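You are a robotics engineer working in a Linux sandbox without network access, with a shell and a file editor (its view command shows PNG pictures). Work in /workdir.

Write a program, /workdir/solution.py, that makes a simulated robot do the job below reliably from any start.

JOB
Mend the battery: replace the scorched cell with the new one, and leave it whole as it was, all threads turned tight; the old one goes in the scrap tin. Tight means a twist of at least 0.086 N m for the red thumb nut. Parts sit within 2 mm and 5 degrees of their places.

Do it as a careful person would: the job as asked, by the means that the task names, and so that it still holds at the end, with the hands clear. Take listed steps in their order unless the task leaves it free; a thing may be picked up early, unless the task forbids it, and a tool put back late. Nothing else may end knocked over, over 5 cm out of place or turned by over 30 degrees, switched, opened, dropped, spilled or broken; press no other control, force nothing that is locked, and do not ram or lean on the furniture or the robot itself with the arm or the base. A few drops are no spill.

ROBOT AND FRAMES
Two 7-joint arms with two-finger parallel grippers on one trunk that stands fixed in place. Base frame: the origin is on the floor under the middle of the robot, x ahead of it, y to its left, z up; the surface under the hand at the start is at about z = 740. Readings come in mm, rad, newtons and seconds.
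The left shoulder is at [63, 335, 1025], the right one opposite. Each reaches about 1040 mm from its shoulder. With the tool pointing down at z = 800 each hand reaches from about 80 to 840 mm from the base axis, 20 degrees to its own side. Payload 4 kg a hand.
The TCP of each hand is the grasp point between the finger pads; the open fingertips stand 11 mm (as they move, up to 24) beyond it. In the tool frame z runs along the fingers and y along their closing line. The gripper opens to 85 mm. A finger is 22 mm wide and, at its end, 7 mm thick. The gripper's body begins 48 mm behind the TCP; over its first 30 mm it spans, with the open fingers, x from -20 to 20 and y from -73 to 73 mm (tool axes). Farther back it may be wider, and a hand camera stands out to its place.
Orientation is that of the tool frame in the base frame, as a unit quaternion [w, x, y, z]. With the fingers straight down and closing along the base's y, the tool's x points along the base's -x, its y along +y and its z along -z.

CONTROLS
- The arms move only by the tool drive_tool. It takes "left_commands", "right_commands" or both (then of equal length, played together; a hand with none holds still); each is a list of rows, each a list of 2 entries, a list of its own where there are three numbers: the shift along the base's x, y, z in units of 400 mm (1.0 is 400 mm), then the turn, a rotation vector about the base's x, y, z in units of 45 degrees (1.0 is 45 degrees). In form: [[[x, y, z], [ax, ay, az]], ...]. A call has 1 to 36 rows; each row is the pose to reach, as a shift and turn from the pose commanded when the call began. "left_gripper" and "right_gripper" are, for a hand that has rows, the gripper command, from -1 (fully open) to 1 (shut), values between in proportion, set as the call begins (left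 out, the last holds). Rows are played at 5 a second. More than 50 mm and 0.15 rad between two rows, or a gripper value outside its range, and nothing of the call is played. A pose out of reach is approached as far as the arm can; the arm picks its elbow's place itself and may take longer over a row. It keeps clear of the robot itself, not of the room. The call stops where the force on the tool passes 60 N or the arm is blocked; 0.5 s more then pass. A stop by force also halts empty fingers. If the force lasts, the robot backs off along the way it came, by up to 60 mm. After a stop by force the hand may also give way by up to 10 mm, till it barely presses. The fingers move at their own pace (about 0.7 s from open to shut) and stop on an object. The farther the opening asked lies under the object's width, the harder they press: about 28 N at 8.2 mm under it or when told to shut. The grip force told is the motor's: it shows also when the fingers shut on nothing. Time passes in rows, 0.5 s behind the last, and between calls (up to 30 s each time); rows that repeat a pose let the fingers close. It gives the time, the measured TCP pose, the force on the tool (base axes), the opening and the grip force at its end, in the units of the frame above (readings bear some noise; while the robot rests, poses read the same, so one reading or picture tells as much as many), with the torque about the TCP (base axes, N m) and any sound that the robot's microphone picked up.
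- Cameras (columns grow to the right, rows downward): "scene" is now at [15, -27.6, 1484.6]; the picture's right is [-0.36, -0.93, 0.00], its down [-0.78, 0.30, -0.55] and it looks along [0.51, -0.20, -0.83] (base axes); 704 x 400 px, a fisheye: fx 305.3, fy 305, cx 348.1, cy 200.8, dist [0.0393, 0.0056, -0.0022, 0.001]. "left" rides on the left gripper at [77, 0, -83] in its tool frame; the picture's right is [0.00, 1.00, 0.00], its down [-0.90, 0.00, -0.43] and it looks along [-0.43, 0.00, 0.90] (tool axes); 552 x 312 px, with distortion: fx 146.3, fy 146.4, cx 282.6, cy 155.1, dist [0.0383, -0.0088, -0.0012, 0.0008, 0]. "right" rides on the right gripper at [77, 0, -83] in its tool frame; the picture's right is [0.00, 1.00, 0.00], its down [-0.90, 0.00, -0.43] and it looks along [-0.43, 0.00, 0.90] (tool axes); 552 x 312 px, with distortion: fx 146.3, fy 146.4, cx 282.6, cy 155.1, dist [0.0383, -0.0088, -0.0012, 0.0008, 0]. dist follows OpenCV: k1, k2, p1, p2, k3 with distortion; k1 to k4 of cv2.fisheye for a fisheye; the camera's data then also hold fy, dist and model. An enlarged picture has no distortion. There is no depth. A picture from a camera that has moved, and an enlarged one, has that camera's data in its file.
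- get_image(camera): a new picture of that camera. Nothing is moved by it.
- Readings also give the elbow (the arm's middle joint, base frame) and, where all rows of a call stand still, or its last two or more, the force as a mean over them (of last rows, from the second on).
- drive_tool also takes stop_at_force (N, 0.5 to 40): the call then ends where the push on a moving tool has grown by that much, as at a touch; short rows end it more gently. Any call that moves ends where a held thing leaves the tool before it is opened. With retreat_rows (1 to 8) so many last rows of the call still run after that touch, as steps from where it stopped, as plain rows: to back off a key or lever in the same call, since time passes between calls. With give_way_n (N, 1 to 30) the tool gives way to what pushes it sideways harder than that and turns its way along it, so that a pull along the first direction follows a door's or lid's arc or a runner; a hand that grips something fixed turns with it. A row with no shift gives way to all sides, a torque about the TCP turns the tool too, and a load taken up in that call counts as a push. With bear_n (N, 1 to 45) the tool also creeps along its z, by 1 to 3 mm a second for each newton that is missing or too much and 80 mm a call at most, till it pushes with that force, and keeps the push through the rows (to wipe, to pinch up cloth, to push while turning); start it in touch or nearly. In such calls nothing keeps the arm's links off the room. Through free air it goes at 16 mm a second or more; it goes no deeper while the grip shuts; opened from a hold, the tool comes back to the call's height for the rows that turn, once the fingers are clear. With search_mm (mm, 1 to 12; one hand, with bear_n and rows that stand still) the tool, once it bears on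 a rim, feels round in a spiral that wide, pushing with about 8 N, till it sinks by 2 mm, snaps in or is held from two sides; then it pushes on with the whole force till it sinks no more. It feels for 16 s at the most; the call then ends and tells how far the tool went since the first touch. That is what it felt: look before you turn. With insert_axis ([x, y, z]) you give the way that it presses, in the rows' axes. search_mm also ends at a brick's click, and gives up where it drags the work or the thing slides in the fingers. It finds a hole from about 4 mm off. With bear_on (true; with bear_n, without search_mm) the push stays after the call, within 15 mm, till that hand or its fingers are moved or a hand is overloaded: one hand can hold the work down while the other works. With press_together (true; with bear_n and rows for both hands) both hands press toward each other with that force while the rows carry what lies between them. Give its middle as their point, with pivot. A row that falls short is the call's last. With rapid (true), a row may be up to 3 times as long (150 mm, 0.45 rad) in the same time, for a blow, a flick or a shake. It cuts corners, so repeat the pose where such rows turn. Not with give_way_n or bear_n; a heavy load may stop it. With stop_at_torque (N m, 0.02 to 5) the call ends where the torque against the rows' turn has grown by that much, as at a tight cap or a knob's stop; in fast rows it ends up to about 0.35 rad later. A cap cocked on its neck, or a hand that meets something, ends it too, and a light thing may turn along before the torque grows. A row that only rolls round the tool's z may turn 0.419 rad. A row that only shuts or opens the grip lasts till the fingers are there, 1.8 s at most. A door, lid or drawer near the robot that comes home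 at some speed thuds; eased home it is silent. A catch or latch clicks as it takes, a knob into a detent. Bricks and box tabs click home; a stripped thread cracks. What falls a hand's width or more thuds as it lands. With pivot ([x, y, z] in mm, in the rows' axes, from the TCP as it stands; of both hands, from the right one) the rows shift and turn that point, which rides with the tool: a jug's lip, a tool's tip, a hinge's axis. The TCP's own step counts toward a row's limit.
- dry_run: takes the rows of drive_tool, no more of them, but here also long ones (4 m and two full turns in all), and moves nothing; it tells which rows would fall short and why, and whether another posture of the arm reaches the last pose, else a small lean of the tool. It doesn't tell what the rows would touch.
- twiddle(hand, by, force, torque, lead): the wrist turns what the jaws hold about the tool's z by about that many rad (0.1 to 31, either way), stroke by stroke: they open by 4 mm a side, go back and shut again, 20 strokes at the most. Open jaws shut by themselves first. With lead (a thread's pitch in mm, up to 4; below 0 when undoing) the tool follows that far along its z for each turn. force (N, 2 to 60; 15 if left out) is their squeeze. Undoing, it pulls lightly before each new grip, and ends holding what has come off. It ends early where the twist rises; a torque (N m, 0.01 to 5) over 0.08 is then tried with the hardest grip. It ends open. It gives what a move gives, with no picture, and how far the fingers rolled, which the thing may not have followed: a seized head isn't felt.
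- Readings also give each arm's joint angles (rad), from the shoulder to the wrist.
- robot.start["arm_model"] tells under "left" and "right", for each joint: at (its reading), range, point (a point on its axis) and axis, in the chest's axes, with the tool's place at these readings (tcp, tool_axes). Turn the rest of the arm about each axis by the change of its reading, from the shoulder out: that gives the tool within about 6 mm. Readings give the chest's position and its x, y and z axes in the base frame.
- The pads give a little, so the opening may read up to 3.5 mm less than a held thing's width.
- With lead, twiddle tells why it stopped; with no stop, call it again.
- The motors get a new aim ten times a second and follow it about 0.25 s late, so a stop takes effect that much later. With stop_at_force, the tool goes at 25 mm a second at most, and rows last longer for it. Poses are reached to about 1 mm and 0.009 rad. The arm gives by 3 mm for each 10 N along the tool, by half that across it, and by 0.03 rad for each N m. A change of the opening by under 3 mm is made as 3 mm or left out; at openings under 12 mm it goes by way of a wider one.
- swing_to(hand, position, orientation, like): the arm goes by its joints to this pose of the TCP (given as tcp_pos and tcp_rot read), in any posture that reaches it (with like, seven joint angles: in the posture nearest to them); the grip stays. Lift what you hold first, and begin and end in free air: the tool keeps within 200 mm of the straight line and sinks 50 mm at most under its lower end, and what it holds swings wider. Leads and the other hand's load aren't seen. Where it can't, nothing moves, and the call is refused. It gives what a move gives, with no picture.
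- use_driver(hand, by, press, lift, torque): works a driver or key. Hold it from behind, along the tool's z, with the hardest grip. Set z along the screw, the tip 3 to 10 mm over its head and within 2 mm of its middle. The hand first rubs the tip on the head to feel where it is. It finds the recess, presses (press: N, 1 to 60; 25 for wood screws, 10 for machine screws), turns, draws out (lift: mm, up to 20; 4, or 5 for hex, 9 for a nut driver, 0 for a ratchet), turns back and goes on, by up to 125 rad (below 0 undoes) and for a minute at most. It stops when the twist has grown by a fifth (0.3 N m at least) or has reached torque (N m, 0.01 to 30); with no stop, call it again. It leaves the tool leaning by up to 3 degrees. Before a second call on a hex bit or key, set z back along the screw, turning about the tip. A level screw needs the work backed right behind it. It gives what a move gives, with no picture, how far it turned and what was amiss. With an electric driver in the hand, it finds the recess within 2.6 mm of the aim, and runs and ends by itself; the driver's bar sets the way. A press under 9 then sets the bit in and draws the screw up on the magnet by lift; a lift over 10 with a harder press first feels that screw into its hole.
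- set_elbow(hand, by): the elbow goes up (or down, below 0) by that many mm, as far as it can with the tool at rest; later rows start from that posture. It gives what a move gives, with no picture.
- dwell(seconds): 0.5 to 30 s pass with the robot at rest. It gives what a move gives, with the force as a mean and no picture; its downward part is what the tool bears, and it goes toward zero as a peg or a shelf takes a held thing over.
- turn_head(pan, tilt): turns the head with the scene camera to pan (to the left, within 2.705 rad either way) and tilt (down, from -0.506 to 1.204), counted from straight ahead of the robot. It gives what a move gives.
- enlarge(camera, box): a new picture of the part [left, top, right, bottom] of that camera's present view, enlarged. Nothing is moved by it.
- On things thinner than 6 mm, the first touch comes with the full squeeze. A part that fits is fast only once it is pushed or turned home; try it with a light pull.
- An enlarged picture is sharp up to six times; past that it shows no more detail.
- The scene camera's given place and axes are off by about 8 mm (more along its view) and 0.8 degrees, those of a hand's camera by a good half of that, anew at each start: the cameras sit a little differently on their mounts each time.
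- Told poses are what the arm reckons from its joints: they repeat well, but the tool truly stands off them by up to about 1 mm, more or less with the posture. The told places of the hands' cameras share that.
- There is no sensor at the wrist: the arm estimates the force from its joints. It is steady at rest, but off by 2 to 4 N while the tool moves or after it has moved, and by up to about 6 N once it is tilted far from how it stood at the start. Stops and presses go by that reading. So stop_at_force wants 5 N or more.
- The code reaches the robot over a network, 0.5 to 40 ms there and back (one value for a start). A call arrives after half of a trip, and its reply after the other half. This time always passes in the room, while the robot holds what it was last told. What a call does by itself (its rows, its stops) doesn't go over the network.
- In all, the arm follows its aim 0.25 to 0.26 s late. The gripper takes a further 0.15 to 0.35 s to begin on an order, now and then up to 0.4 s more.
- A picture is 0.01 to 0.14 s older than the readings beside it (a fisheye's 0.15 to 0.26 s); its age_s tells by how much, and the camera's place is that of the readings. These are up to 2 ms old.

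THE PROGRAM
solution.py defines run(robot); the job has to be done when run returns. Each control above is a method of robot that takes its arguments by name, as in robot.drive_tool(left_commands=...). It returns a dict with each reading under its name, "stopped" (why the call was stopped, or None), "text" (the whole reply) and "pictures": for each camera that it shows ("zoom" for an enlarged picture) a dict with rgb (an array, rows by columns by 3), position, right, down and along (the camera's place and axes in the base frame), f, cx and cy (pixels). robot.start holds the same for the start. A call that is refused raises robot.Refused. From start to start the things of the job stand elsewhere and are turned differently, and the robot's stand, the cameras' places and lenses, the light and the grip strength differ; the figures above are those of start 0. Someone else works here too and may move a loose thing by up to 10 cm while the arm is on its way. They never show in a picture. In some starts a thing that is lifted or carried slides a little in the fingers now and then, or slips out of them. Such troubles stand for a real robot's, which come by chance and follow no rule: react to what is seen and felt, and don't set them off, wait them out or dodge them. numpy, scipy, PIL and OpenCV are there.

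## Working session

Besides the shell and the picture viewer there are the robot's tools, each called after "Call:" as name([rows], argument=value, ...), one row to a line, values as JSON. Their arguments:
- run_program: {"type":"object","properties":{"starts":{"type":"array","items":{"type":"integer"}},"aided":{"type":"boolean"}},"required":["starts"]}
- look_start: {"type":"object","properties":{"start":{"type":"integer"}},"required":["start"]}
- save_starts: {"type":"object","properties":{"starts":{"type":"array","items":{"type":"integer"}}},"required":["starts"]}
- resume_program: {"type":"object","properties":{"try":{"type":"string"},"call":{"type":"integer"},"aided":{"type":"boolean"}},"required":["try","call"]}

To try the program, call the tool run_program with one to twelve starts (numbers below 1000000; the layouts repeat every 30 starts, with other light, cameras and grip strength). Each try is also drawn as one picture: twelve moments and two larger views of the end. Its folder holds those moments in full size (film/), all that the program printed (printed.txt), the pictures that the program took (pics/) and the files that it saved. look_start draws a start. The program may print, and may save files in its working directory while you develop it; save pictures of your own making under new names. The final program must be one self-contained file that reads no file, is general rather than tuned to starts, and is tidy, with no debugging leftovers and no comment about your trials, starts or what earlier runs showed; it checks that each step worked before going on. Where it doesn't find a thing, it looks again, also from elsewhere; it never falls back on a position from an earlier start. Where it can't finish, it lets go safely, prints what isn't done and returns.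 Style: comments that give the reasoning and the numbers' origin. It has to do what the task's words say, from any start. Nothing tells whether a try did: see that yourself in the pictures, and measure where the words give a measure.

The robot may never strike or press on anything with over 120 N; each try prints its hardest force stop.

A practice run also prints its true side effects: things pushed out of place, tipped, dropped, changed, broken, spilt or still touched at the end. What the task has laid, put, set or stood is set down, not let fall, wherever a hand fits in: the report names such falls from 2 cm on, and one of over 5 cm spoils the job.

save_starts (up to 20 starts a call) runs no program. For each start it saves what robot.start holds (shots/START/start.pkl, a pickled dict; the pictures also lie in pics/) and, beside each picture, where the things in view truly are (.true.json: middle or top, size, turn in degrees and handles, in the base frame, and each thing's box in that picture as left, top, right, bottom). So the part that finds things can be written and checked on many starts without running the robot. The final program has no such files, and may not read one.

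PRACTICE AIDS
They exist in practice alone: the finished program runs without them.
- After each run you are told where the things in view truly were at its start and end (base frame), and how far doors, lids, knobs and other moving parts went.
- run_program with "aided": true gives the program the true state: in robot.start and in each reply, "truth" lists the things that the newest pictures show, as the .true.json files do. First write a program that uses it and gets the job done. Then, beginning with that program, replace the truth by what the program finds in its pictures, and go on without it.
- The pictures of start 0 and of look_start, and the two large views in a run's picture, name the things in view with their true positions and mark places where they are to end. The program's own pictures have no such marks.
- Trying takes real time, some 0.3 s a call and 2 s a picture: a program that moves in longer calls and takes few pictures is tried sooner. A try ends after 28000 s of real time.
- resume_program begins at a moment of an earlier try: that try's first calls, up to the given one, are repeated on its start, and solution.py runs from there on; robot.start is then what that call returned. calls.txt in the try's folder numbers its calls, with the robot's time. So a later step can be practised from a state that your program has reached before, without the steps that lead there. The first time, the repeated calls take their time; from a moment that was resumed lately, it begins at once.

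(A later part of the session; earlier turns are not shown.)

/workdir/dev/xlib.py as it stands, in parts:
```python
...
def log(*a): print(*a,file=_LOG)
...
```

Call:
run_program(starts=[7,8,11,18,22,23,27,5], aided=true)

```text
start 7: the program ran to its end; ended at 52 s after 45 calls; force stops 0; side effects: none; picture: runs/017_start7/film.png
truly, at the start (base frame, mm): battery case middle [370.0, -423.0, 772.0], turned -76.0 degrees; battery case lid middle [370.0, -423.0, 797.0], turned -76.0 degrees; cell middle [491.0, -317.0, 759.0], turned -84.0 degrees; red thumb nut middle [355.0, -363.0, 793.0], turned -76.0 degrees; red thumb nut middle [385.0, -483.0, 793.0], turned -76.0 degrees; scrap tin top [492.0, -441.0, 754.0], turned -90.0 degrees; scrap tin middle [492.0, -441.0, 761.0], turned -90.0 degrees; green kit board middle [406.0, -416.0, 748.0], turned -84.0 degrees; label middle [475.0, -140.0, 816.0], turned -90.0 degrees; mailer right outer wall middle [375.0, -20.0, 741.0], turned to -0.0 degrees (shut 90.0, open 0.0); mailer right wall top middle [375.0, -55.0, 741.0], turned to 0.0 degrees (shut 90.0, open 0.0); mailer right inner wall middle [375.0, -89.0, 741.0], turned to 0.0 degrees (shut 90.0, open 0.0); mailer right back ear middle [462.0, -10.0, 741.0], turned to 0.0 degrees (shut 90.0, open 0.0); mailer right front ear middle [288.0, -10.0, 741.0], turned to -0.0 degrees (shut 90.0, open 0.0); mailer middle [375.0, 100.0, 741.0], turned -90.0 degrees; microcontroller middle [375.0, -162.0, 748.0], turned -4.0 degrees
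truly, at the end (base frame, mm): battery case middle [370.0, -423.0, 772.0], turned -76.0 degrees; battery case lid middle [370.0, -423.0, 797.0], turned -76.0 degrees; cell middle [491.0, -317.0, 759.0], turned -84.0 degrees; red thumb nut middle [355.0, -363.0, 793.0], turned -76.0 degrees; red thumb nut middle [385.0, -483.0, 793.0], turned -76.0 degrees; scrap tin top [492.0, -441.0, 754.0], turned -90.0 degrees; scrap tin middle [492.0, -441.0, 761.0], turned -90.0 degrees; green kit board middle [406.0, -416.0, 748.0], turned -84.0 degrees; label middle [475.0, -140.0, 816.0], turned -90.0 degrees; label feeder middle [536.0, -140.0, 777.0], turned -90.0 degrees; microcontroller middle [375.0, -162.0, 748.0], turned -4.0 degrees; battery leaflet middle [731.0, -438.0, 873.0], turned -82.0 degrees; mailer right inner wall middle [375.0, -89.0, 741.0], turned to 0.0 degrees (shut 90.0, open 0.0); mailer middle [375.0, 100.0, 741.0], turned -90.0 degrees; mailer right wall top middle [375.0, -55.0, 741.0], turned to 0.0 degrees (shut 90.0, open 0.0); mailer front wall middle [287.0, 100.0, 741.0], turned to 0.0 degrees (shut 90.0, open 0.0)
truly, parts that move: mailer right outer wall turns from 90 (shut) to 0 (open) degrees: -0 at the start, -0 to -0 on the way, -0 at the end; mailer right wall top turns from 90 (shut) to 0 (open) degrees: 0 at the start, 0 to 0 on the way, 0 at the end; mailer right inner wall turns from 90 (shut) to 0 (open) degrees: 0 at the start, 0 to 0 on the way, 0 at the end; mailer right back ear turns from 90 (shut) to 0 (open) degrees: 0 at the start, 0 to 0 on the way, 0 at the end; mailer right front ear turns from 90 (shut) to 0 (open) degrees: -0 at the start, -0 to -0 on the way, -0 at the end; mailer front wall turns from 90 (shut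) to 0 (open) degrees: 0 at the start, 0 to 0 on the way, 0 at the end; mailer back wall turns from 90 (shut) to 0 (open) degrees: -0 at the start, -0 to -0 on the way, -0 at the end; mailer left outer wall turns from 90 (shut) to 0 (open) degrees: -0 at the start, -0 to -0 on the way, -0 at the end

start 8: the program ran to its end; ended at 53 s after 45 calls; force stops 0; side effects: none; picture: runs/017_start8/film.png
truly, at the start (base frame, mm): battery case middle [469.0, -516.0, 772.0], turned -81.0 degrees; battery case lid middle [469.0, -516.0, 797.0], turned -81.0 degrees; cell middle [670.0, -337.0, 759.0], turned 74.0 degrees; red thumb nut middle [459.0, -455.0, 793.0], turned -81.0 degrees; red thumb nut middle [478.0, -577.0, 793.0], turned -81.0 degrees; scrap tin top [642.0, -503.0, 754.0], turned -128.0 degrees; green kit board middle [521.0, -494.0, 748.0], turned -91.0 degrees; mailer back wall middle [563.0, 0.0, 741.0], turned to -0.0 degrees (shut 90.0, open 0.0); mailer middle [475.0, 0.0, 741.0], turned -90.0 degrees; mailer right back ear middle [562.0, -110.0, 741.0], turned to 0.0 degrees (shut 90.0, open 0.0); label middle [575.0, -240.0, 816.0], turned -90.0 degrees; mailer lid middle [649.0, 0.0, 741.0], turned to -0.0 degrees (shut 90.0, open 0.0); mailer left back ear middle [562.0, 110.0, 741.0], turned to 0.0 degrees (shut 90.0, open 0.0); mailer right outer wall middle [475.0, -120.0, 741.0], turned to -0.0 degrees (shut 90.0, open 0.0); mailer right lid wing middle [650.0, -100.0, 741.0], turned to 0.0 degrees (shut 90.0, open 0.0); scrap tin middle [642.0, -503.0, 761.0], turned -128.0 degrees
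truly, at the end (base frame, mm): battery case middle [469.0, -516.0, 772.0], turned -81.0 degrees; battery case lid middle [469.0, -516.0, 797.0], turned -81.0 degrees; cell middle [670.0, -337.0, 759.0], turned 74.0 degrees; red thumb nut middle [459.0, -455.0, 793.0], turned -81.0 degrees; red thumb nut middle [478.0, -577.0, 793.0], turned -81.0 degrees; scrap tin top [642.0, -503.0, 754.0], turned -128.0 degrees; label feeder middle [636.0, -240.0, 777.0], turned -90.0 degrees; label middle [575.0, -240.0, 816.0], turned -90.0 degrees; scrap tin middle [642.0, -503.0, 761.0], turned -128.0 degrees; battery leaflet middle [841.0, -501.0, 873.0], turned -88.0 degrees; microcontroller middle [475.0, -262.0, 748.0], turned -4.0 degrees; green kit board middle [521.0, -494.0, 748.0], turned -91.0 degrees; mailer right lid wing middle [650.0, -100.0, 741.0], turned to 0.0 degrees (shut 90.0, open 0.0); mailer right inner wall middle [475.0, -189.0, 741.0], turned to 0.0 degrees (shut 90.0, open 0.0); mailer right back ear middle [562.0, -110.0, 741.0], turned to 0.0 degrees (shut 90.0, open 0.0); mailer right wall top middle [475.0, -155.0, 741.0], turned to 0.0 degrees (shut 90.0, open 0.0)
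truly, parts that move: mailer back wall turns from 90 (shut) to 0 (open) degrees: -0 at the start, -0 to -0 on the way, -0 at the end; mailer right back ear turns from 90 (shut) to 0 (open) degrees: 0 at the start, 0 to 0 on the way, 0 at the end; mailer lid turns from 90 (shut) to 0 (open) degrees: -0 at the start, -0 to -0 on the way, -0 at the end; mailer left back ear turns from 90 (shut) to 0 (open) degrees: 0 at the start, 0 to 0 on the way, 0 at the end; mailer right outer wall turns from 90 (shut) to 0 (open) degrees: -0 at the start, -0 to -0 on the way, -0 at the end; mailer right lid wing turns from 90 (shut) to 0 (open) degrees: 0 at the start, 0 to 0 on the way, 0 at the end; mailer left front ear turns from 90 (shut) to 0 (open) degrees: -0 at the start, -0 to -0 on the way, -0 at the end; mailer front wall turns from 90 (shut) to 0 (open) degrees: 0 at the start, 0 to 0 on the way, 0 at the end

start 11: the program ran to its end; ended at 54 s after 45 calls; force stops 0; side effects: none; picture: runs/017_start11/film.png
truly, at the start (base frame, mm): battery case middle [435.0, -574.0, 772.0], turned -79.0 degrees; battery case lid middle [435.0, -574.0, 797.0], turned -79.0 degrees; cell middle [462.0, -439.0, 759.0], turned 126.0 degrees; red thumb nut middle [423.0, -513.0, 793.0], turned -79.0 degrees; red thumb nut middle [446.0, -635.0, 793.0], turned -79.0 degrees; scrap tin top [561.0, -603.0, 754.0], turned -174.0 degrees; scrap tin middle [561.0, -603.0, 761.0], turned -174.0 degrees; green kit board middle [472.0, -519.0, 748.0], turned -95.0 degrees; label middle [525.0, -240.0, 816.0], turned -90.0 degrees; battery leaflet middle [775.0, -443.0, 873.0], turned -93.0 degrees; mailer right outer wall middle [425.0, -120.0, 741.0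], turned to -0.0 degrees (shut 90.0, open 0.0); mailer right back ear middle [512.0, -110.0, 741.0], turned to 0.0 degrees (shut 90.0, open 0.0); mailer middle [425.0, 0.0, 741.0], turned -90.0 degrees; mailer back wall middle [513.0, 0.0, 741.0], turned to -0.0 degrees (shut 90.0, open 0.0); mailer right wall top middle [425.0, -155.0, 741.0], turned to 0.0 degrees (shut 90.0, open 0.0); mailer right front ear middle [338.0, -110.0, 741.0], turned to -0.0 degrees (shut 90.0, open 0.0)
truly, at the end (base frame, mm): battery case middle [435.0, -574.0, 772.0], turned -79.0 degrees; battery case lid middle [435.0, -574.0, 797.0], turned -79.0 degrees; cell middle [462.0, -439.0, 759.0], turned 126.0 degrees; red thumb nut middle [423.0, -513.0, 793.0], turned -79.0 degrees; red thumb nut middle [446.0, -635.0, 793.0], turned -79.0 degrees; scrap tin top [561.0, -603.0, 754.0], turned -174.0 degrees; green kit board middle [472.0, -519.0, 748.0], turned -95.0 degrees; label middle [525.0, -240.0, 816.0], turned -90.0 degrees; microcontroller middle [425.0, -262.0, 748.0], turned -4.0 degrees; scrap tin middle [561.0, -603.0, 761.0], turned -174.0 degrees; label feeder middle [586.0, -240.0, 777.0], turned -90.0 degrees; mailer right inner wall middle [425.0, -189.0, 741.0], turned to 0.0 degrees (shut 90.0, open 0.0); battery leaflet middle [775.0, -443.0, 873.0], turned -93.0 degrees; mailer right wall top middle [425.0, -155.0, 741.0], turned to 0.0 degrees (shut 90.0, open 0.0); mailer left front ear middle [338.0, 110.0, 741.0], turned to -0.0 degrees (shut 90.0, open 0.0); mailer left outer wall middle [425.0, 120.0, 741.0], turned to -0.0 degrees (shut 90.0, open 0.0)
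truly, parts that move: mailer right outer wall turns from 90 (shut) to 0 (open) degrees: -0 at the start, -0 to -0 on the way, -0 at the end; mailer right back ear turns from 90 (shut) to 0 (open) degrees: 0 at the start, 0 to 0 on the way, 0 at the end; mailer back wall turns from 90 (shut) to 0 (open) degrees: -0 at the start, -0 to -0 on the way, -0 at the end; mailer right wall top turns from 90 (shut) to 0 (open) degrees: 0 at the start, 0 to 0 on the way, 0 at the end; mailer right front ear turns from 90 (shut) to 0 (open) degrees: -0 at the start, -0 to -0 on the way, -0 at the end; mailer left front ear turns from 90 (shut) to 0 (open) degrees: -0 at the start, -0 to -0 on the way, -0 at the end; mailer left outer wall turns from 90 (shut) to 0 (open) degrees: -0 at the start, -0 to -0 on the way, -0 at the end; mailer left wall top turns from 90 (shut) to 0 (open) degrees: 0 at the start, 0 to 0 on the way, 0 at the end

start 18: the program ran to its end; ended at 54 s after 45 calls; force stops 0; side effects: none; picture: runs/017_start18/film.png
truly, at the start (base frame, mm): battery case middle [454.0, -508.0, 772.0], turned -79.0 degrees; battery case lid middle [454.0, -508.0, 797.0], turned -79.0 degrees; cell middle [654.0, -397.0, 754.0], turned 141.0 degrees; red thumb nut middle [443.0, -447.0, 793.0], turned -79.0 degrees; red thumb nut middle [466.0, -569.0, 793.0], turned -79.0 degrees; scrap tin top [574.0, -586.0, 754.0], turned -93.0 degrees; label middle [525.0, -190.0, 816.0], turned -90.0 degrees; green kit board middle [479.0, -482.0, 748.0], turned -93.0 degrees; mailer right back ear middle [512.0, -60.0, 741.0], turned to 0.0 degrees (shut 90.0, open 0.0); mailer right lid wing middle [600.0, -50.0, 741.0], turned to 0.0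 degrees (shut 90.0, open 0.0); label feeder middle [586.0, -190.0, 777.0], turned -90.0 degrees; mailer back wall middle [513.0, 50.0, 741.0], turned to -0.0 degrees (shut 90.0, open 0.0); mailer lid middle [599.0, 50.0, 741.0], turned to -0.0 degrees (shut 90.0, open 0.0); mailer right outer wall middle [425.0, -70.0, 741.0], turned to -0.0 degrees (shut 90.0, open 0.0); mailer right wall top middle [425.0, -105.0, 741.0], turned to 0.0 degrees (shut 90.0, open 0.0); mailer middle [425.0, 50.0, 741.0], turned -90.0 degrees
truly, at the end (base frame, mm): battery case middle [454.0, -508.0, 772.0], turned -79.0 degrees; battery case lid middle [454.0, -508.0, 797.0], turned -79.0 degrees; cell middle [654.0, -397.0, 754.0], turned 141.0 degrees; red thumb nut middle [443.0, -447.0, 793.0], turned -79.0 degrees; red thumb nut middle [466.0, -569.0, 793.0], turned -79.0 degrees; scrap tin top [574.0, -586.0, 754.0], turned -93.0 degrees; battery leaflet middle [781.0, -405.0, 873.0], turned -88.0 degrees; green kit board middle [479.0, -482.0, 748.0], turned -93.0 degrees; label feeder middle [586.0, -190.0, 777.0], turned -90.0 degrees; scrap tin middle [574.0, -586.0, 761.0], turned -93.0 degrees; label middle [525.0, -190.0, 816.0], turned -90.0 degrees; microcontroller middle [425.0, -212.0, 748.0], turned -4.0 degrees; mailer front wall middle [337.0, 50.0, 741.0], turned to 0.0 degrees (shut 90.0, open 0.0); mailer left front ear middle [338.0, 160.0, 741.0], turned to -0.0 degrees (shut 90.0, open 0.0); mailer middle [425.0, 50.0, 741.0], turned -90.0 degrees; mailer left outer wall middle [425.0, 170.0, 741.0], turned to -0.0 degrees (shut 90.0, open 0.0)
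truly, parts that move: mailer right back ear turns from 90 (shut) to 0 (open) degrees: 0 at the start, 0 to 0 on the way, 0 at the end; mailer right lid wing turns from 90 (shut) to 0 (open) degrees: 0 at the start, 0 to 0 on the way, 0 at the end; mailer back wall turns from 90 (shut) to 0 (open) degrees: -0 at the start, -0 to -0 on the way, -0 at the end; mailer lid turns from 90 (shut) to 0 (open) degrees: -0 at the start, -0 to -0 on the way, -0 at the end; mailer right outer wall turns from 90 (shut) to 0 (open) degrees: -0 at the start, -0 to -0 on the way, -0 at the end; mailer right wall top turns from 90 (shut) to 0 (open) degrees: 0 at the start, 0 to 0 on the way, 0 at the end; mailer front wall turns from 90 (shut) to 0 (open) degrees: 0 at the start, 0 to 0 on the way, 0 at the end; mailer left front ear turns from 90 (shut) to 0 (open) degrees: -0 at the start, -0 to -0 on the way, -0 at the end

start 22: the program ran to its end; ended at 53 s after 45 calls; force stops 0; side effects: none; picture: runs/017_start22/film.png
truly, at the start (base frame, mm): battery case middle [450.0, -403.0, 772.0], turned -56.0 degrees; battery case lid middle [450.0, -403.0, 797.0], turned -56.0 degrees; cell middle [693.0, -316.0, 749.0], turned 27.0 degrees; red thumb nut middle [415.0, -352.0, 793.0], turned -56.0 degrees; red thumb nut middle [484.0, -455.0, 793.0], turned -56.0 degrees; scrap tin top [594.0, -453.0, 754.0], turned -95.0 degrees; label middle [525.0, -190.0, 816.0], turned -90.0 degrees; green kit board middle [477.0, -458.0, 748.0], turned -93.0 degrees; scrap tin middle [594.0, -453.0, 761.0], turned -95.0 degrees; label feeder middle [586.0, -190.0, 777.0], turned -90.0 degrees; mailer right back ear middle [512.0, -60.0, 741.0], turned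 to 0.0 degrees (shut 90.0, open 0.0); mailer right lid wing middle [600.0, -50.0, 741.0], turned to 0.0 degrees (shut 90.0, open 0.0); mailer right outer wall middle [425.0, -70.0, 741.0], turned to -0.0 degrees (shut 90.0, open 0.0); mailer right wall top middle [425.0, -105.0, 741.0], turned to 0.0 degrees (shut 90.0, open 0.0); mailer back wall middle [513.0, 50.0, 741.0], turned to -0.0 degrees (shut 90.0, open 0.0); mailer right inner wall middle [425.0, -139.0, 741.0], turned to 0.0 degrees (shut 90.0, open 0.0)
truly, at the end (base frame, mm): battery case middle [450.0, -403.0, 772.0], turned -56.0 degrees; battery case lid middle [450.0, -403.0, 797.0], turned -56.0 degrees; cell middle [693.0, -316.0, 749.0], turned 27.0 degrees; red thumb nut middle [415.0, -352.0, 793.0], turned -56.0 degrees; red thumb nut middle [484.0, -455.0, 793.0], turned -56.0 degrees; scrap tin top [594.0, -453.0, 754.0], turned -95.0 degrees; label feeder middle [586.0, -190.0, 777.0], turned -90.0 degrees; scrap tin middle [594.0, -453.0, 761.0], turned -95.0 degrees; battery leaflet middle [815.0, -483.0, 873.0], turned -89.0 degrees; label middle [525.0, -190.0, 816.0], turned -90.0 degrees; green kit board middle [477.0, -458.0, 748.0], turned -93.0 degrees; mailer right lid wing middle [600.0, -50.0, 741.0], turned to 0.0 degrees (shut 90.0, open 0.0); microcontroller middle [425.0, -212.0, 748.0], turned -4.0 degrees; mailer front wall middle [337.0, 50.0, 741.0], turned to 0.0 degrees (shut 90.0, open 0.0); mailer left front ear middle [338.0, 160.0, 741.0], turned to -0.0 degrees (shut 90.0, open 0.0); mailer middle [425.0, 50.0, 741.0], turned -90.0 degrees
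truly, parts that move: mailer right back ear turns from 90 (shut) to 0 (open) degrees: 0 at the start, 0 to 0 on the way, 0 at the end; mailer right lid wing turns from 90 (shut) to 0 (open) degrees: 0 at the start, 0 to 0 on the way, 0 at the end; mailer right outer wall turns from 90 (shut) to 0 (open) degrees: -0 at the start, -0 to -0 on the way, -0 at the end; mailer right wall top turns from 90 (shut) to 0 (open) degrees: 0 at the start, 0 to 0 on the way, 0 at the end; mailer back wall turns from 90 (shut) to 0 (open) degrees: -0 at the start, -0 to -0 on the way, -0 at the end; mailer right inner wall turns from 90 (shut) to 0 (open) degrees: 0 at the start, 0 to 0 on the way, 0 at the end; mailer front wall turns from 90 (shut) to 0 (open) degrees: 0 at the start, 0 to 0 on the way, 0 at the end; mailer left front ear turns from 90 (shut) to 0 (open) degrees: -0 at the start, -0 to -0 on the way, -0 at the end

start 23: the program ran to its end; ended at 54 s after 45 calls; force stops 0; side effects: none; picture: runs/017_start23/film.png
truly, at the start (base frame, mm): battery case middle [410.0, -428.0, 772.0], turned -141.0 degrees; battery case lid middle [410.0, -428.0, 797.0], turned -141.0 degrees; cell middle [360.0, -565.0, 759.0], turned -43.0 degrees; red thumb nut middle [459.0, -389.0, 793.0], turned -141.0 degrees; red thumb nut middle [362.0, -467.0, 793.0], turned -141.0 degrees; scrap tin top [439.0, -626.0, 754.0], turned -111.0 degrees; scrap tin middle [439.0, -626.0, 761.0], turned -111.0 degrees; green kit board middle [442.0, -509.0, 748.0], turned -96.0 degrees; mailer back wall middle [513.0, 0.0, 741.0], turned to -0.0 degrees (shut 90.0, open 0.0); mailer lid middle [599.0, 0.0, 741.0], turned to -0.0 degrees (shut 90.0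, open 0.0); mailer right back ear middle [512.0, -110.0, 741.0], turned to 0.0 degrees (shut 90.0, open 0.0); mailer left back ear middle [512.0, 110.0, 741.0], turned to 0.0 degrees (shut 90.0, open 0.0); mailer left lid wing middle [600.0, 100.0, 741.0], turned to 0.0 degrees (shut 90.0, open 0.0); mailer right lid wing middle [600.0, -100.0, 741.0], turned to 0.0 degrees (shut 90.0, open 0.0); mailer middle [425.0, 0.0, 741.0], turned -90.0 degrees; label middle [525.0, -240.0, 816.0], turned -90.0 degrees
truly, at the end (base frame, mm): battery case middle [410.0, -428.0, 772.0], turned -141.0 degrees; battery case lid middle [410.0, -428.0, 797.0], turned -141.0 degrees; cell middle [360.0, -565.0, 759.0], turned -43.0 degrees; red thumb nut middle [459.0, -389.0, 793.0], turned -141.0 degrees; red thumb nut middle [362.0, -467.0, 793.0], turned -141.0 degrees; scrap tin top [439.0, -626.0, 754.0], turned -111.0 degrees; scrap tin middle [439.0, -626.0, 761.0], turned -111.0 degrees; green kit board middle [442.0, -509.0, 748.0], turned -96.0 degrees; mailer left front ear middle [338.0, 110.0, 741.0], turned to -0.0 degrees (shut 90.0, open 0.0); mailer left outer wall middle [425.0, 120.0, 741.0], turned to -0.0 degrees (shut 90.0, open 0.0); mailer left wall top middle [425.0, 155.0, 741.0], turned to 0.0 degrees (shut 90.0, open 0.0); mailer left inner wall middle [425.0, 189.0, 741.0], turned to 0.0 degrees (shut 90.0, open 0.0); mailer front wall middle [337.0, 0.0, 741.0], turned to 0.0 degrees (shut 90.0, open 0.0); microcontroller middle [425.0, -262.0, 748.0], turned -4.0 degrees; mailer middle [425.0, 0.0, 741.0], turned -90.0 degrees; mailer left back ear middle [512.0, 110.0, 741.0], turned to 0.0 degrees (shut 90.0, open 0.0)
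truly, parts that move: mailer back wall turns from 90 (shut) to 0 (open) degrees: -0 at the start, -0 to -0 on the way, -0 at the end; mailer lid turns from 90 (shut) to 0 (open) degrees: -0 at the start, -0 to -0 on the way, -0 at the end; mailer right back ear turns from 90 (shut) to 0 (open) degrees: 0 at the start, 0 to 0 on the way, 0 at the end; mailer left back ear turns from 90 (shut) to 0 (open) degrees: 0 at the start, 0 to 0 on the way, 0 at the end; mailer left lid wing turns from 90 (shut) to 0 (open) degrees: 0 at the start, 0 to 0 on the way, 0 at the end; mailer right lid wing turns from 90 (shut) to 0 (open) degrees: 0 at the start, 0 to 0 on the way, 0 at the end; mailer left front ear turns from 90 (shut) to 0 (open) degrees: -0 at the start, -0 to -0 on the way, -0 at the end; mailer left outer wall turns from 90 (shut) to 0 (open) degrees: -0 at the start, -0 to -0 on the way, -0 at the end

start 27: the program ran to its end; ended at 52 s after 45 calls; force stops 0; side effects: none; picture: runs/017_start27/film.png
truly, at the start (base frame, mm): battery case middle [435.0, -463.0, 772.0], turned -105.0 degrees; battery case lid middle [435.0, -463.0, 797.0], turned -105.0 degrees; cell middle [678.0, -443.0, 749.0], turned -172.0 degrees; red thumb nut middle [451.0, -403.0, 793.0], turned -105.0 degrees; red thumb nut middle [419.0, -523.0, 793.0], turned -105.0 degrees; scrap tin top [464.0, -643.0, 754.0], turned 151.0 degrees; mailer front wall middle [387.0, 0.0, 741.0], turned to 0.0 degrees (shut 90.0, open 0.0); mailer right front ear middle [388.0, -110.0, 741.0], turned to -0.0 degrees (shut 90.0, open 0.0); mailer middle [475.0, 0.0, 741.0], turned -90.0 degrees; scrap tin middle [464.0, -643.0, 761.0], turned 151.0 degrees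; mailer right outer wall middle [475.0, -120.0, 741.0], turned to -0.0 degrees (shut 90.0, open 0.0); green kit board middle [498.0, -537.0, 748.0], turned -94.0 degrees; mailer left front ear middle [388.0, 110.0, 741.0], turned to -0.0 degrees (shut 90.0, open 0.0); mailer right wall top middle [475.0, -155.0, 741.0], turned to 0.0 degrees (shut 90.0, open 0.0); mailer left outer wall middle [475.0, 120.0, 741.0], turned to -0.0 degrees (shut 90.0, open 0.0); mailer right inner wall middle [475.0, -189.0, 741.0], turned to 0.0 degrees (shut 90.0, open 0.0)
truly, at the end (base frame, mm): battery case middle [435.0, -463.0, 772.0], turned -105.0 degrees; battery case lid middle [435.0, -463.0, 797.0], turned -105.0 degrees; cell middle [678.0, -443.0, 749.0], turned -172.0 degrees; red thumb nut middle [451.0, -403.0, 793.0], turned -105.0 degrees; red thumb nut middle [419.0, -523.0, 793.0], turned -105.0 degrees; scrap tin top [464.0, -643.0, 754.0], turned 151.0 degrees; battery leaflet middle [851.0, -557.0, 873.0], turned -92.0 degrees; label feeder middle [636.0, -240.0, 777.0], turned -90.0 degrees; label middle [575.0, -240.0, 816.0], turned -90.0 degrees; green kit board middle [498.0, -537.0, 748.0], turned -94.0 degrees; microcontroller middle [475.0, -262.0, 748.0], turned -4.0 degrees; mailer left front ear middle [388.0, 110.0, 741.0], turned to -0.0 degrees (shut 90.0, open 0.0); scrap tin middle [464.0, -643.0, 761.0], turned 151.0 degrees; mailer front wall middle [387.0, 0.0, 741.0], turned to 0.0 degrees (shut 90.0, open 0.0); mailer left outer wall middle [475.0, 120.0, 741.0], turned to -0.0 degrees (shut 90.0, open 0.0); mailer left wall top middle [475.0, 155.0, 741.0], turned to 0.0 degrees (shut 90.0, open 0.0)
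truly, parts that move: mailer front wall turns from 90 (shut) to 0 (open) degrees: 0 at the start, 0 to 0 on the way, 0 at the end; mailer right front ear turns from 90 (shut) to 0 (open) degrees: -0 at the start, -0 to -0 on the way, -0 at the end; mailer right outer wall turns from 90 (shut) to 0 (open) degrees: -0 at the start, -0 to -0 on the way, -0 at the end; mailer left front ear turns from 90 (shut) to 0 (open) degrees: -0 at the start, -0 to -0 on the way, -0 at the end; mailer right wall top turns from 90 (shut) to 0 (open) degrees: 0 at the start, 0 to 0 on the way, 0 at the end; mailer left outer wall turns from 90 (shut) to 0 (open) degrees: -0 at the start, -0 to -0 on the way, -0 at the end; mailer right inner wall turns from 90 (shut) to 0 (open) degrees: 0 at the start, 0 to 0 on the way, 0 at the end; mailer left wall top turns from 90 (shut) to 0 (open) degrees: 0 at the start, 0 to 0 on the way, 0 at the end

start 5: the program ran to its end; ended at 53 s after 45 calls; force stops 0; side effects: none; picture: runs/017_start5/film.png
truly, at the start (base frame, mm): battery case middle [368.0, -444.0, 772.0], turned -78.0 degrees; battery case lid middle [368.0, -444.0, 797.0], turned -78.0 degrees; cell middle [556.0, -339.0, 759.0], turned -88.0 degrees; red thumb nut middle [356.0, -384.0, 793.0], turned -78.0 degrees; red thumb nut middle [381.0, -505.0, 793.0], turned -78.0 degrees; scrap tin top [424.0, -608.0, 754.0], turned -83.0 degrees; scrap tin middle [424.0, -608.0, 761.0], turned -83.0 degrees; green kit board middle [423.0, -471.0, 748.0], turned -94.0 degrees; label middle [475.0, -190.0, 816.0], turned -90.0 degrees; mailer middle [375.0, 50.0, 741.0], turned -90.0 degrees; mailer right outer wall middle [375.0, -70.0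, 741.0], turned to -0.0 degrees (shut 90.0, open 0.0); mailer back wall middle [463.0, 50.0, 741.0], turned to -0.0 degrees (shut 90.0, open 0.0); mailer front wall middle [287.0, 50.0, 741.0], turned to 0.0 degrees (shut 90.0, open 0.0); mailer right wall top middle [375.0, -105.0, 741.0], turned to 0.0 degrees (shut 90.0, open 0.0); mailer right back ear middle [462.0, -60.0, 741.0], turned to 0.0 degrees (shut 90.0, open 0.0); mailer right front ear middle [288.0, -60.0, 741.0], turned to -0.0 degrees (shut 90.0, open 0.0)
truly, at the end (base frame, mm): battery case middle [368.0, -444.0, 772.0], turned -78.0 degrees; battery case lid middle [368.0, -444.0, 797.0], turned -78.0 degrees; cell middle [556.0, -339.0, 759.0], turned -88.0 degrees; red thumb nut middle [356.0, -384.0, 793.0], turned -78.0 degrees; red thumb nut middle [381.0, -505.0, 793.0], turned -78.0 degrees; scrap tin top [424.0, -608.0, 754.0], turned -83.0 degrees; label feeder middle [536.0, -190.0, 777.0], turned -90.0 degrees; label middle [475.0, -190.0, 816.0], turned -90.0 degrees; green kit board middle [423.0, -471.0, 748.0], turned -94.0 degrees; battery leaflet middle [759.0, -461.0, 873.0], turned -92.0 degrees; microcontroller middle [375.0, -212.0, 748.0], turned -4.0 degrees; mailer right inner wall middle [375.0, -139.0, 741.0], turned to 0.0 degrees (shut 90.0, open 0.0); mailer right lid wing middle [550.0, -50.0, 741.0], turned to 0.0 degrees (shut 90.0, open 0.0); mailer middle [375.0, 50.0, 741.0], turned -90.0 degrees; scrap tin middle [424.0, -608.0, 761.0], turned -83.0 degrees; mailer right back ear middle [462.0, -60.0, 741.0], turned to 0.0 degrees (shut 90.0, open 0.0)
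truly, parts that move: mailer right outer wall turns from 90 (shut) to 0 (open) degrees: -0 at the start, -0 to -0 on the way, -0 at the end; mailer back wall turns from 90 (shut) to 0 (open) degrees: -0 at the start, -0 to -0 on the way, -0 at the end; mailer front wall turns from 90 (shut) to 0 (open) degrees: 0 at the start, 0 to 0 on the way, 0 at the end; mailer right wall top turns from 90 (shut) to 0 (open) degrees: 0 at the start, 0 to 0 on the way, 0 at the end; mailer right back ear turns from 90 (shut) to 0 (open) degrees: 0 at the start, 0 to 0 on the way, 0 at the end; mailer right front ear turns from 90 (shut) to 0 (open) degrees: -0 at the start, -0 to -0 on the way, -0 at the end; mailer left outer wall turns from 90 (shut) to 0 (open) degrees: -0 at the start, -0 to -0 on the way, -0 at the end; mailer left front ear turns from 90 (shut) to 0 (open) degrees: -0 at the start, -0 to -0 on the way, -0 at the end
```

```bash
cd /workdir; grep -v '^\[grip' runs/017_start11/log.txt | sed 's/F=.*gf=[^ ]* //' | cut -c1-190; python3 - <<'E'
import pickle,cv2,numpy as np
ims=[]
for s in (7,8,11,18,22,23,27,5):
    L=pickle.load(open(f'runs/017_start{s}/log.pkl','rb'))
    ims.append(np.vstack([L[i][0]['rgb'][:,60:492,::-1] for i in (1,3)]))
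cv2.imwrite('v/a.png',np.vstack([np.hstack(ims[:4]),np.hstack(ims[4:])]))
E
```

```text
[go] t=3.3 p=[449.4, -449.8, 1019.5] yaw=-0.1 z=[-0.   -0.11] q=[0.086, 0.276, 0.506, 1.651, -0.138, 1.25, -2.697] el=[177.9, -326.0, 1428.9]  
[roll] t=5.5 p=[450.3, -450.6, 1019.6] yaw=90.3 z=[-0.32 -0.  ] q=[-0.117, 0.269, 0.243, 1.635, -0.065, 1.251, -1.196] el=[172.1, -348.9, 1429.9]  
[elbow] t=6.3 p=[450.3, -450.1, 1019.6] yaw=90.1 z=[-0.32 -0.  ] q=[-0.115, 0.269, 0.243, 1.635, -0.065, 1.25, -1.201] el=[172.0, -348.0, 1430.1]  ['right hand out of reach, approached as fa
[go] t=7.6 p=[469.8, -369.9, 1020.3] yaw=90.0 z=[ 0.24 -0.24] q=[0.049, 0.271, 0.19, 1.628, -0.049, 1.244, -1.421] el=[172.9, -329.8, 1429.9]  
[go] t=9.3 p=[469.4, -510.7, 1020.0] yaw=90.0 z=[0.32 0.32] q=[-0.232, 0.354, 0.274, 1.515, -0.105, 1.283, -1.052] el=[202.9, -369.1, 1418.9]  
[go] t=10.7 p=[435.1, -573.8, 930.2] yaw=90.2 z=[-0.41  0.08] q=[-0.377, 0.45, 0.29, 1.684, -0.143, 1.033, -0.857] el=[230.2, -403.0, 1403.1]  
[go] t=12.0 p=[434.9, -573.7, 844.0] yaw=90.2 z=[ 0.   -0.16] q=[-0.419, 0.574, 0.232, 1.803, -0.176, 0.784, -0.827] el=[268.1, -429.1, 1377.0]  
[roll] t=14.2 p=[435.6, -573.6, 844.9] yaw=179.9 z=[ 0.11 -0.11] q=[-0.703, 0.581, -0.185, 1.791, 0.147, 0.78, 0.442] el=[232.0, -483.1, 1376.9]  
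[elbow] t=15.0 p=[435.6, -573.6, 844.9] yaw=179.7 z=[ 0.11 -0.11] q=[-0.703, 0.581, -0.185, 1.791, 0.145, 0.78, 0.44] el=[232.0, -483.1, 1376.9]  ['right hand out of reach, approached as far
[roll] t=17.1 p=[435.4, -573.5, 844.8] yaw=89.8 z=[ 0.24 -0.41] q=[-0.417, 0.571, 0.232, 1.808, -0.175, 0.775, -0.834] el=[267.0, -428.0, 1378.0]  
[roll] t=19.3 p=[435.8, -573.3, 844.4] yaw=0.2 z=[-0.34 -0.34] q=[-0.124, 0.644, 0.677, 1.812, -0.506, 0.869, -2.098] el=[312.9, -368.9, 1359.0]  
[roll] t=21.4 p=[434.9, -573.9, 844.8] yaw=90.4 z=[ 0.16 -0.16] q=[-0.419, 0.572, 0.234, 1.806, -0.178, 0.78, -0.82] el=[267.0, -428.0, 1377.8]  
[roll] t=23.5 p=[435.8, -574.2, 844.6] yaw=180.0 z=[ 0.11 -0.11] q=[-0.705, 0.583, -0.183, 1.791, 0.143, 0.778, 0.449] el=[232.1, -484.0, 1377.0]  
[go] t=24.6 p=[446.4, -634.8, 835.1] yaw=179.5 z=[0.12 0.46] q=[-0.787, 0.677, -0.178, 1.635, 0.14, 0.845, 0.548] el=[242.1, -520.0, 1353.0]  
[roll] t=28.5 p=[446.6, -634.4, 835.2] yaw=-0.6 z=[-0.23 -0.23] q=[-0.25, 0.738, 0.675, 1.663, -0.541, 0.934, -2.025] el=[334.9, -407.2, 1333.0]  
[roll] t=32.3 p=[446.3, -634.5, 835.5] yaw=179.7 z=[0.12 0.46] q=[-0.789, 0.677, -0.182, 1.637, 0.145, 0.843, 0.543] el=[241.1, -520.1, 1353.9]  
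[roll] t=36.0 p=[446.0, -634.5, 835.1] yaw=-0.6 z=[ 0.23 -0.34] q=[-0.255, 0.735, 0.672, 1.67, -0.546, 0.927, -2.016] el=[333.9, -408.0, 1335.1]  
[roll] t=39.7 p=[446.8, -634.4, 835.4] yaw=179.7 z=[ 0. -0.] q=[-0.782, 0.675, -0.176, 1.639, 0.148, 0.841, 0.538] el=[241.9, -519.0, 1353.8]  
[roll] t=42.9 p=[446.7, -634.6, 834.8] yaw=-0.7 z=[-0.   -0.46] q=[-0.035, 0.922, 1.131, 1.676, -0.902, 1.152, -1.74] el=[398.0, -350.9, 1275.0]  
[roll] t=46.2 p=[446.9, -633.6, 834.9] yaw=179.4 z=[0.12 0.11] q=[-1.269, 0.993, -1.133, 1.62, 0.962, 1.178, -0.106] el=[156.0, -666.0, 1259.1]  
[by] t=48.4 p=[446.2, -634.4, 864.8] yaw=179.4 z=[0.12 0.11] q=[-1.279, 0.948, -1.159, 1.59, 0.909, 1.227, -0.068] el=[149.0, -656.8, 1275.0]  
[roll] t=50.6 p=[446.9, -634.4, 865.2] yaw=90.0 z=[0.16 0.  ] q=[-1.145, 0.777, -0.813, 1.595, 0.627, 1.045, -1.419] el=[173.0, -597.9, 1328.0]  
[go] t=52.1 p=[560.7, -603.1, 879.6] yaw=90.2 z=[ 0.08 -0.08] q=[-0.873, 0.894, -0.778, 1.262, 0.623, 1.223, -1.487] el=[263.0, -583.9, 1292.1]  
[go] t=53.9 p=[461.1, -439.3, 880.0] yaw=90.2 z=[ 0.16 -0.16] q=[-0.838, 0.616, -0.852, 1.843, 0.571, 0.942, -1.843] el=[215.0, -513.0, 1371.0]  
```

View /workdir/v/a.png

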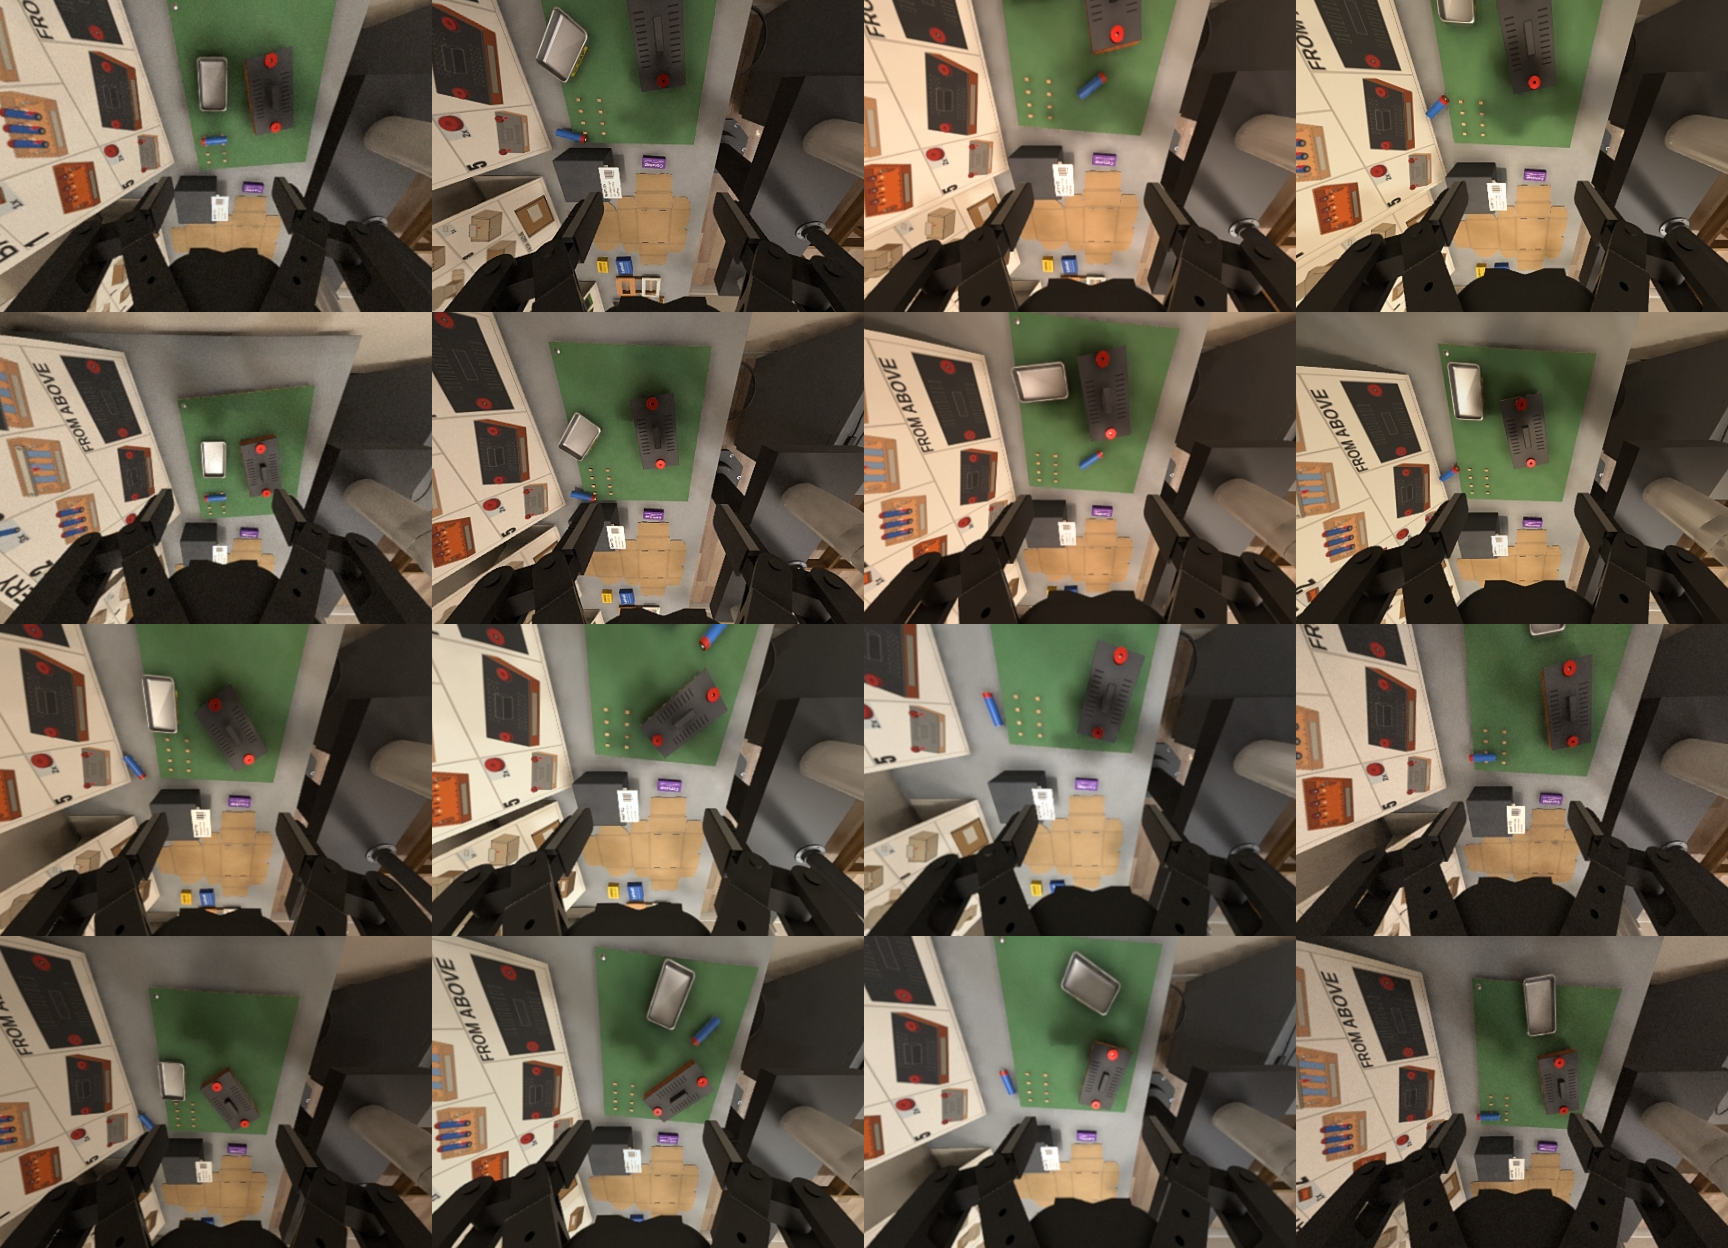

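```bash
cd /workdir && python3 - <<'E'
import pickle,cv2,numpy as np
ims=[];im2=[]
for s in (7,8,11,18,22,23,27,5):
    L=pickle.load(open(f'runs/017_start{s}/log.pkl','rb'))
    ims.append(np.vstack([L[i][0]['rgb'][:,70:482,::-1] for i in (-3,-1)]))
cv2.imwrite('v/a.png',np.vstack([np.hstack(ims[:4]),np.hstack(ims[4:])]))
E
```

```text
(no output)
```

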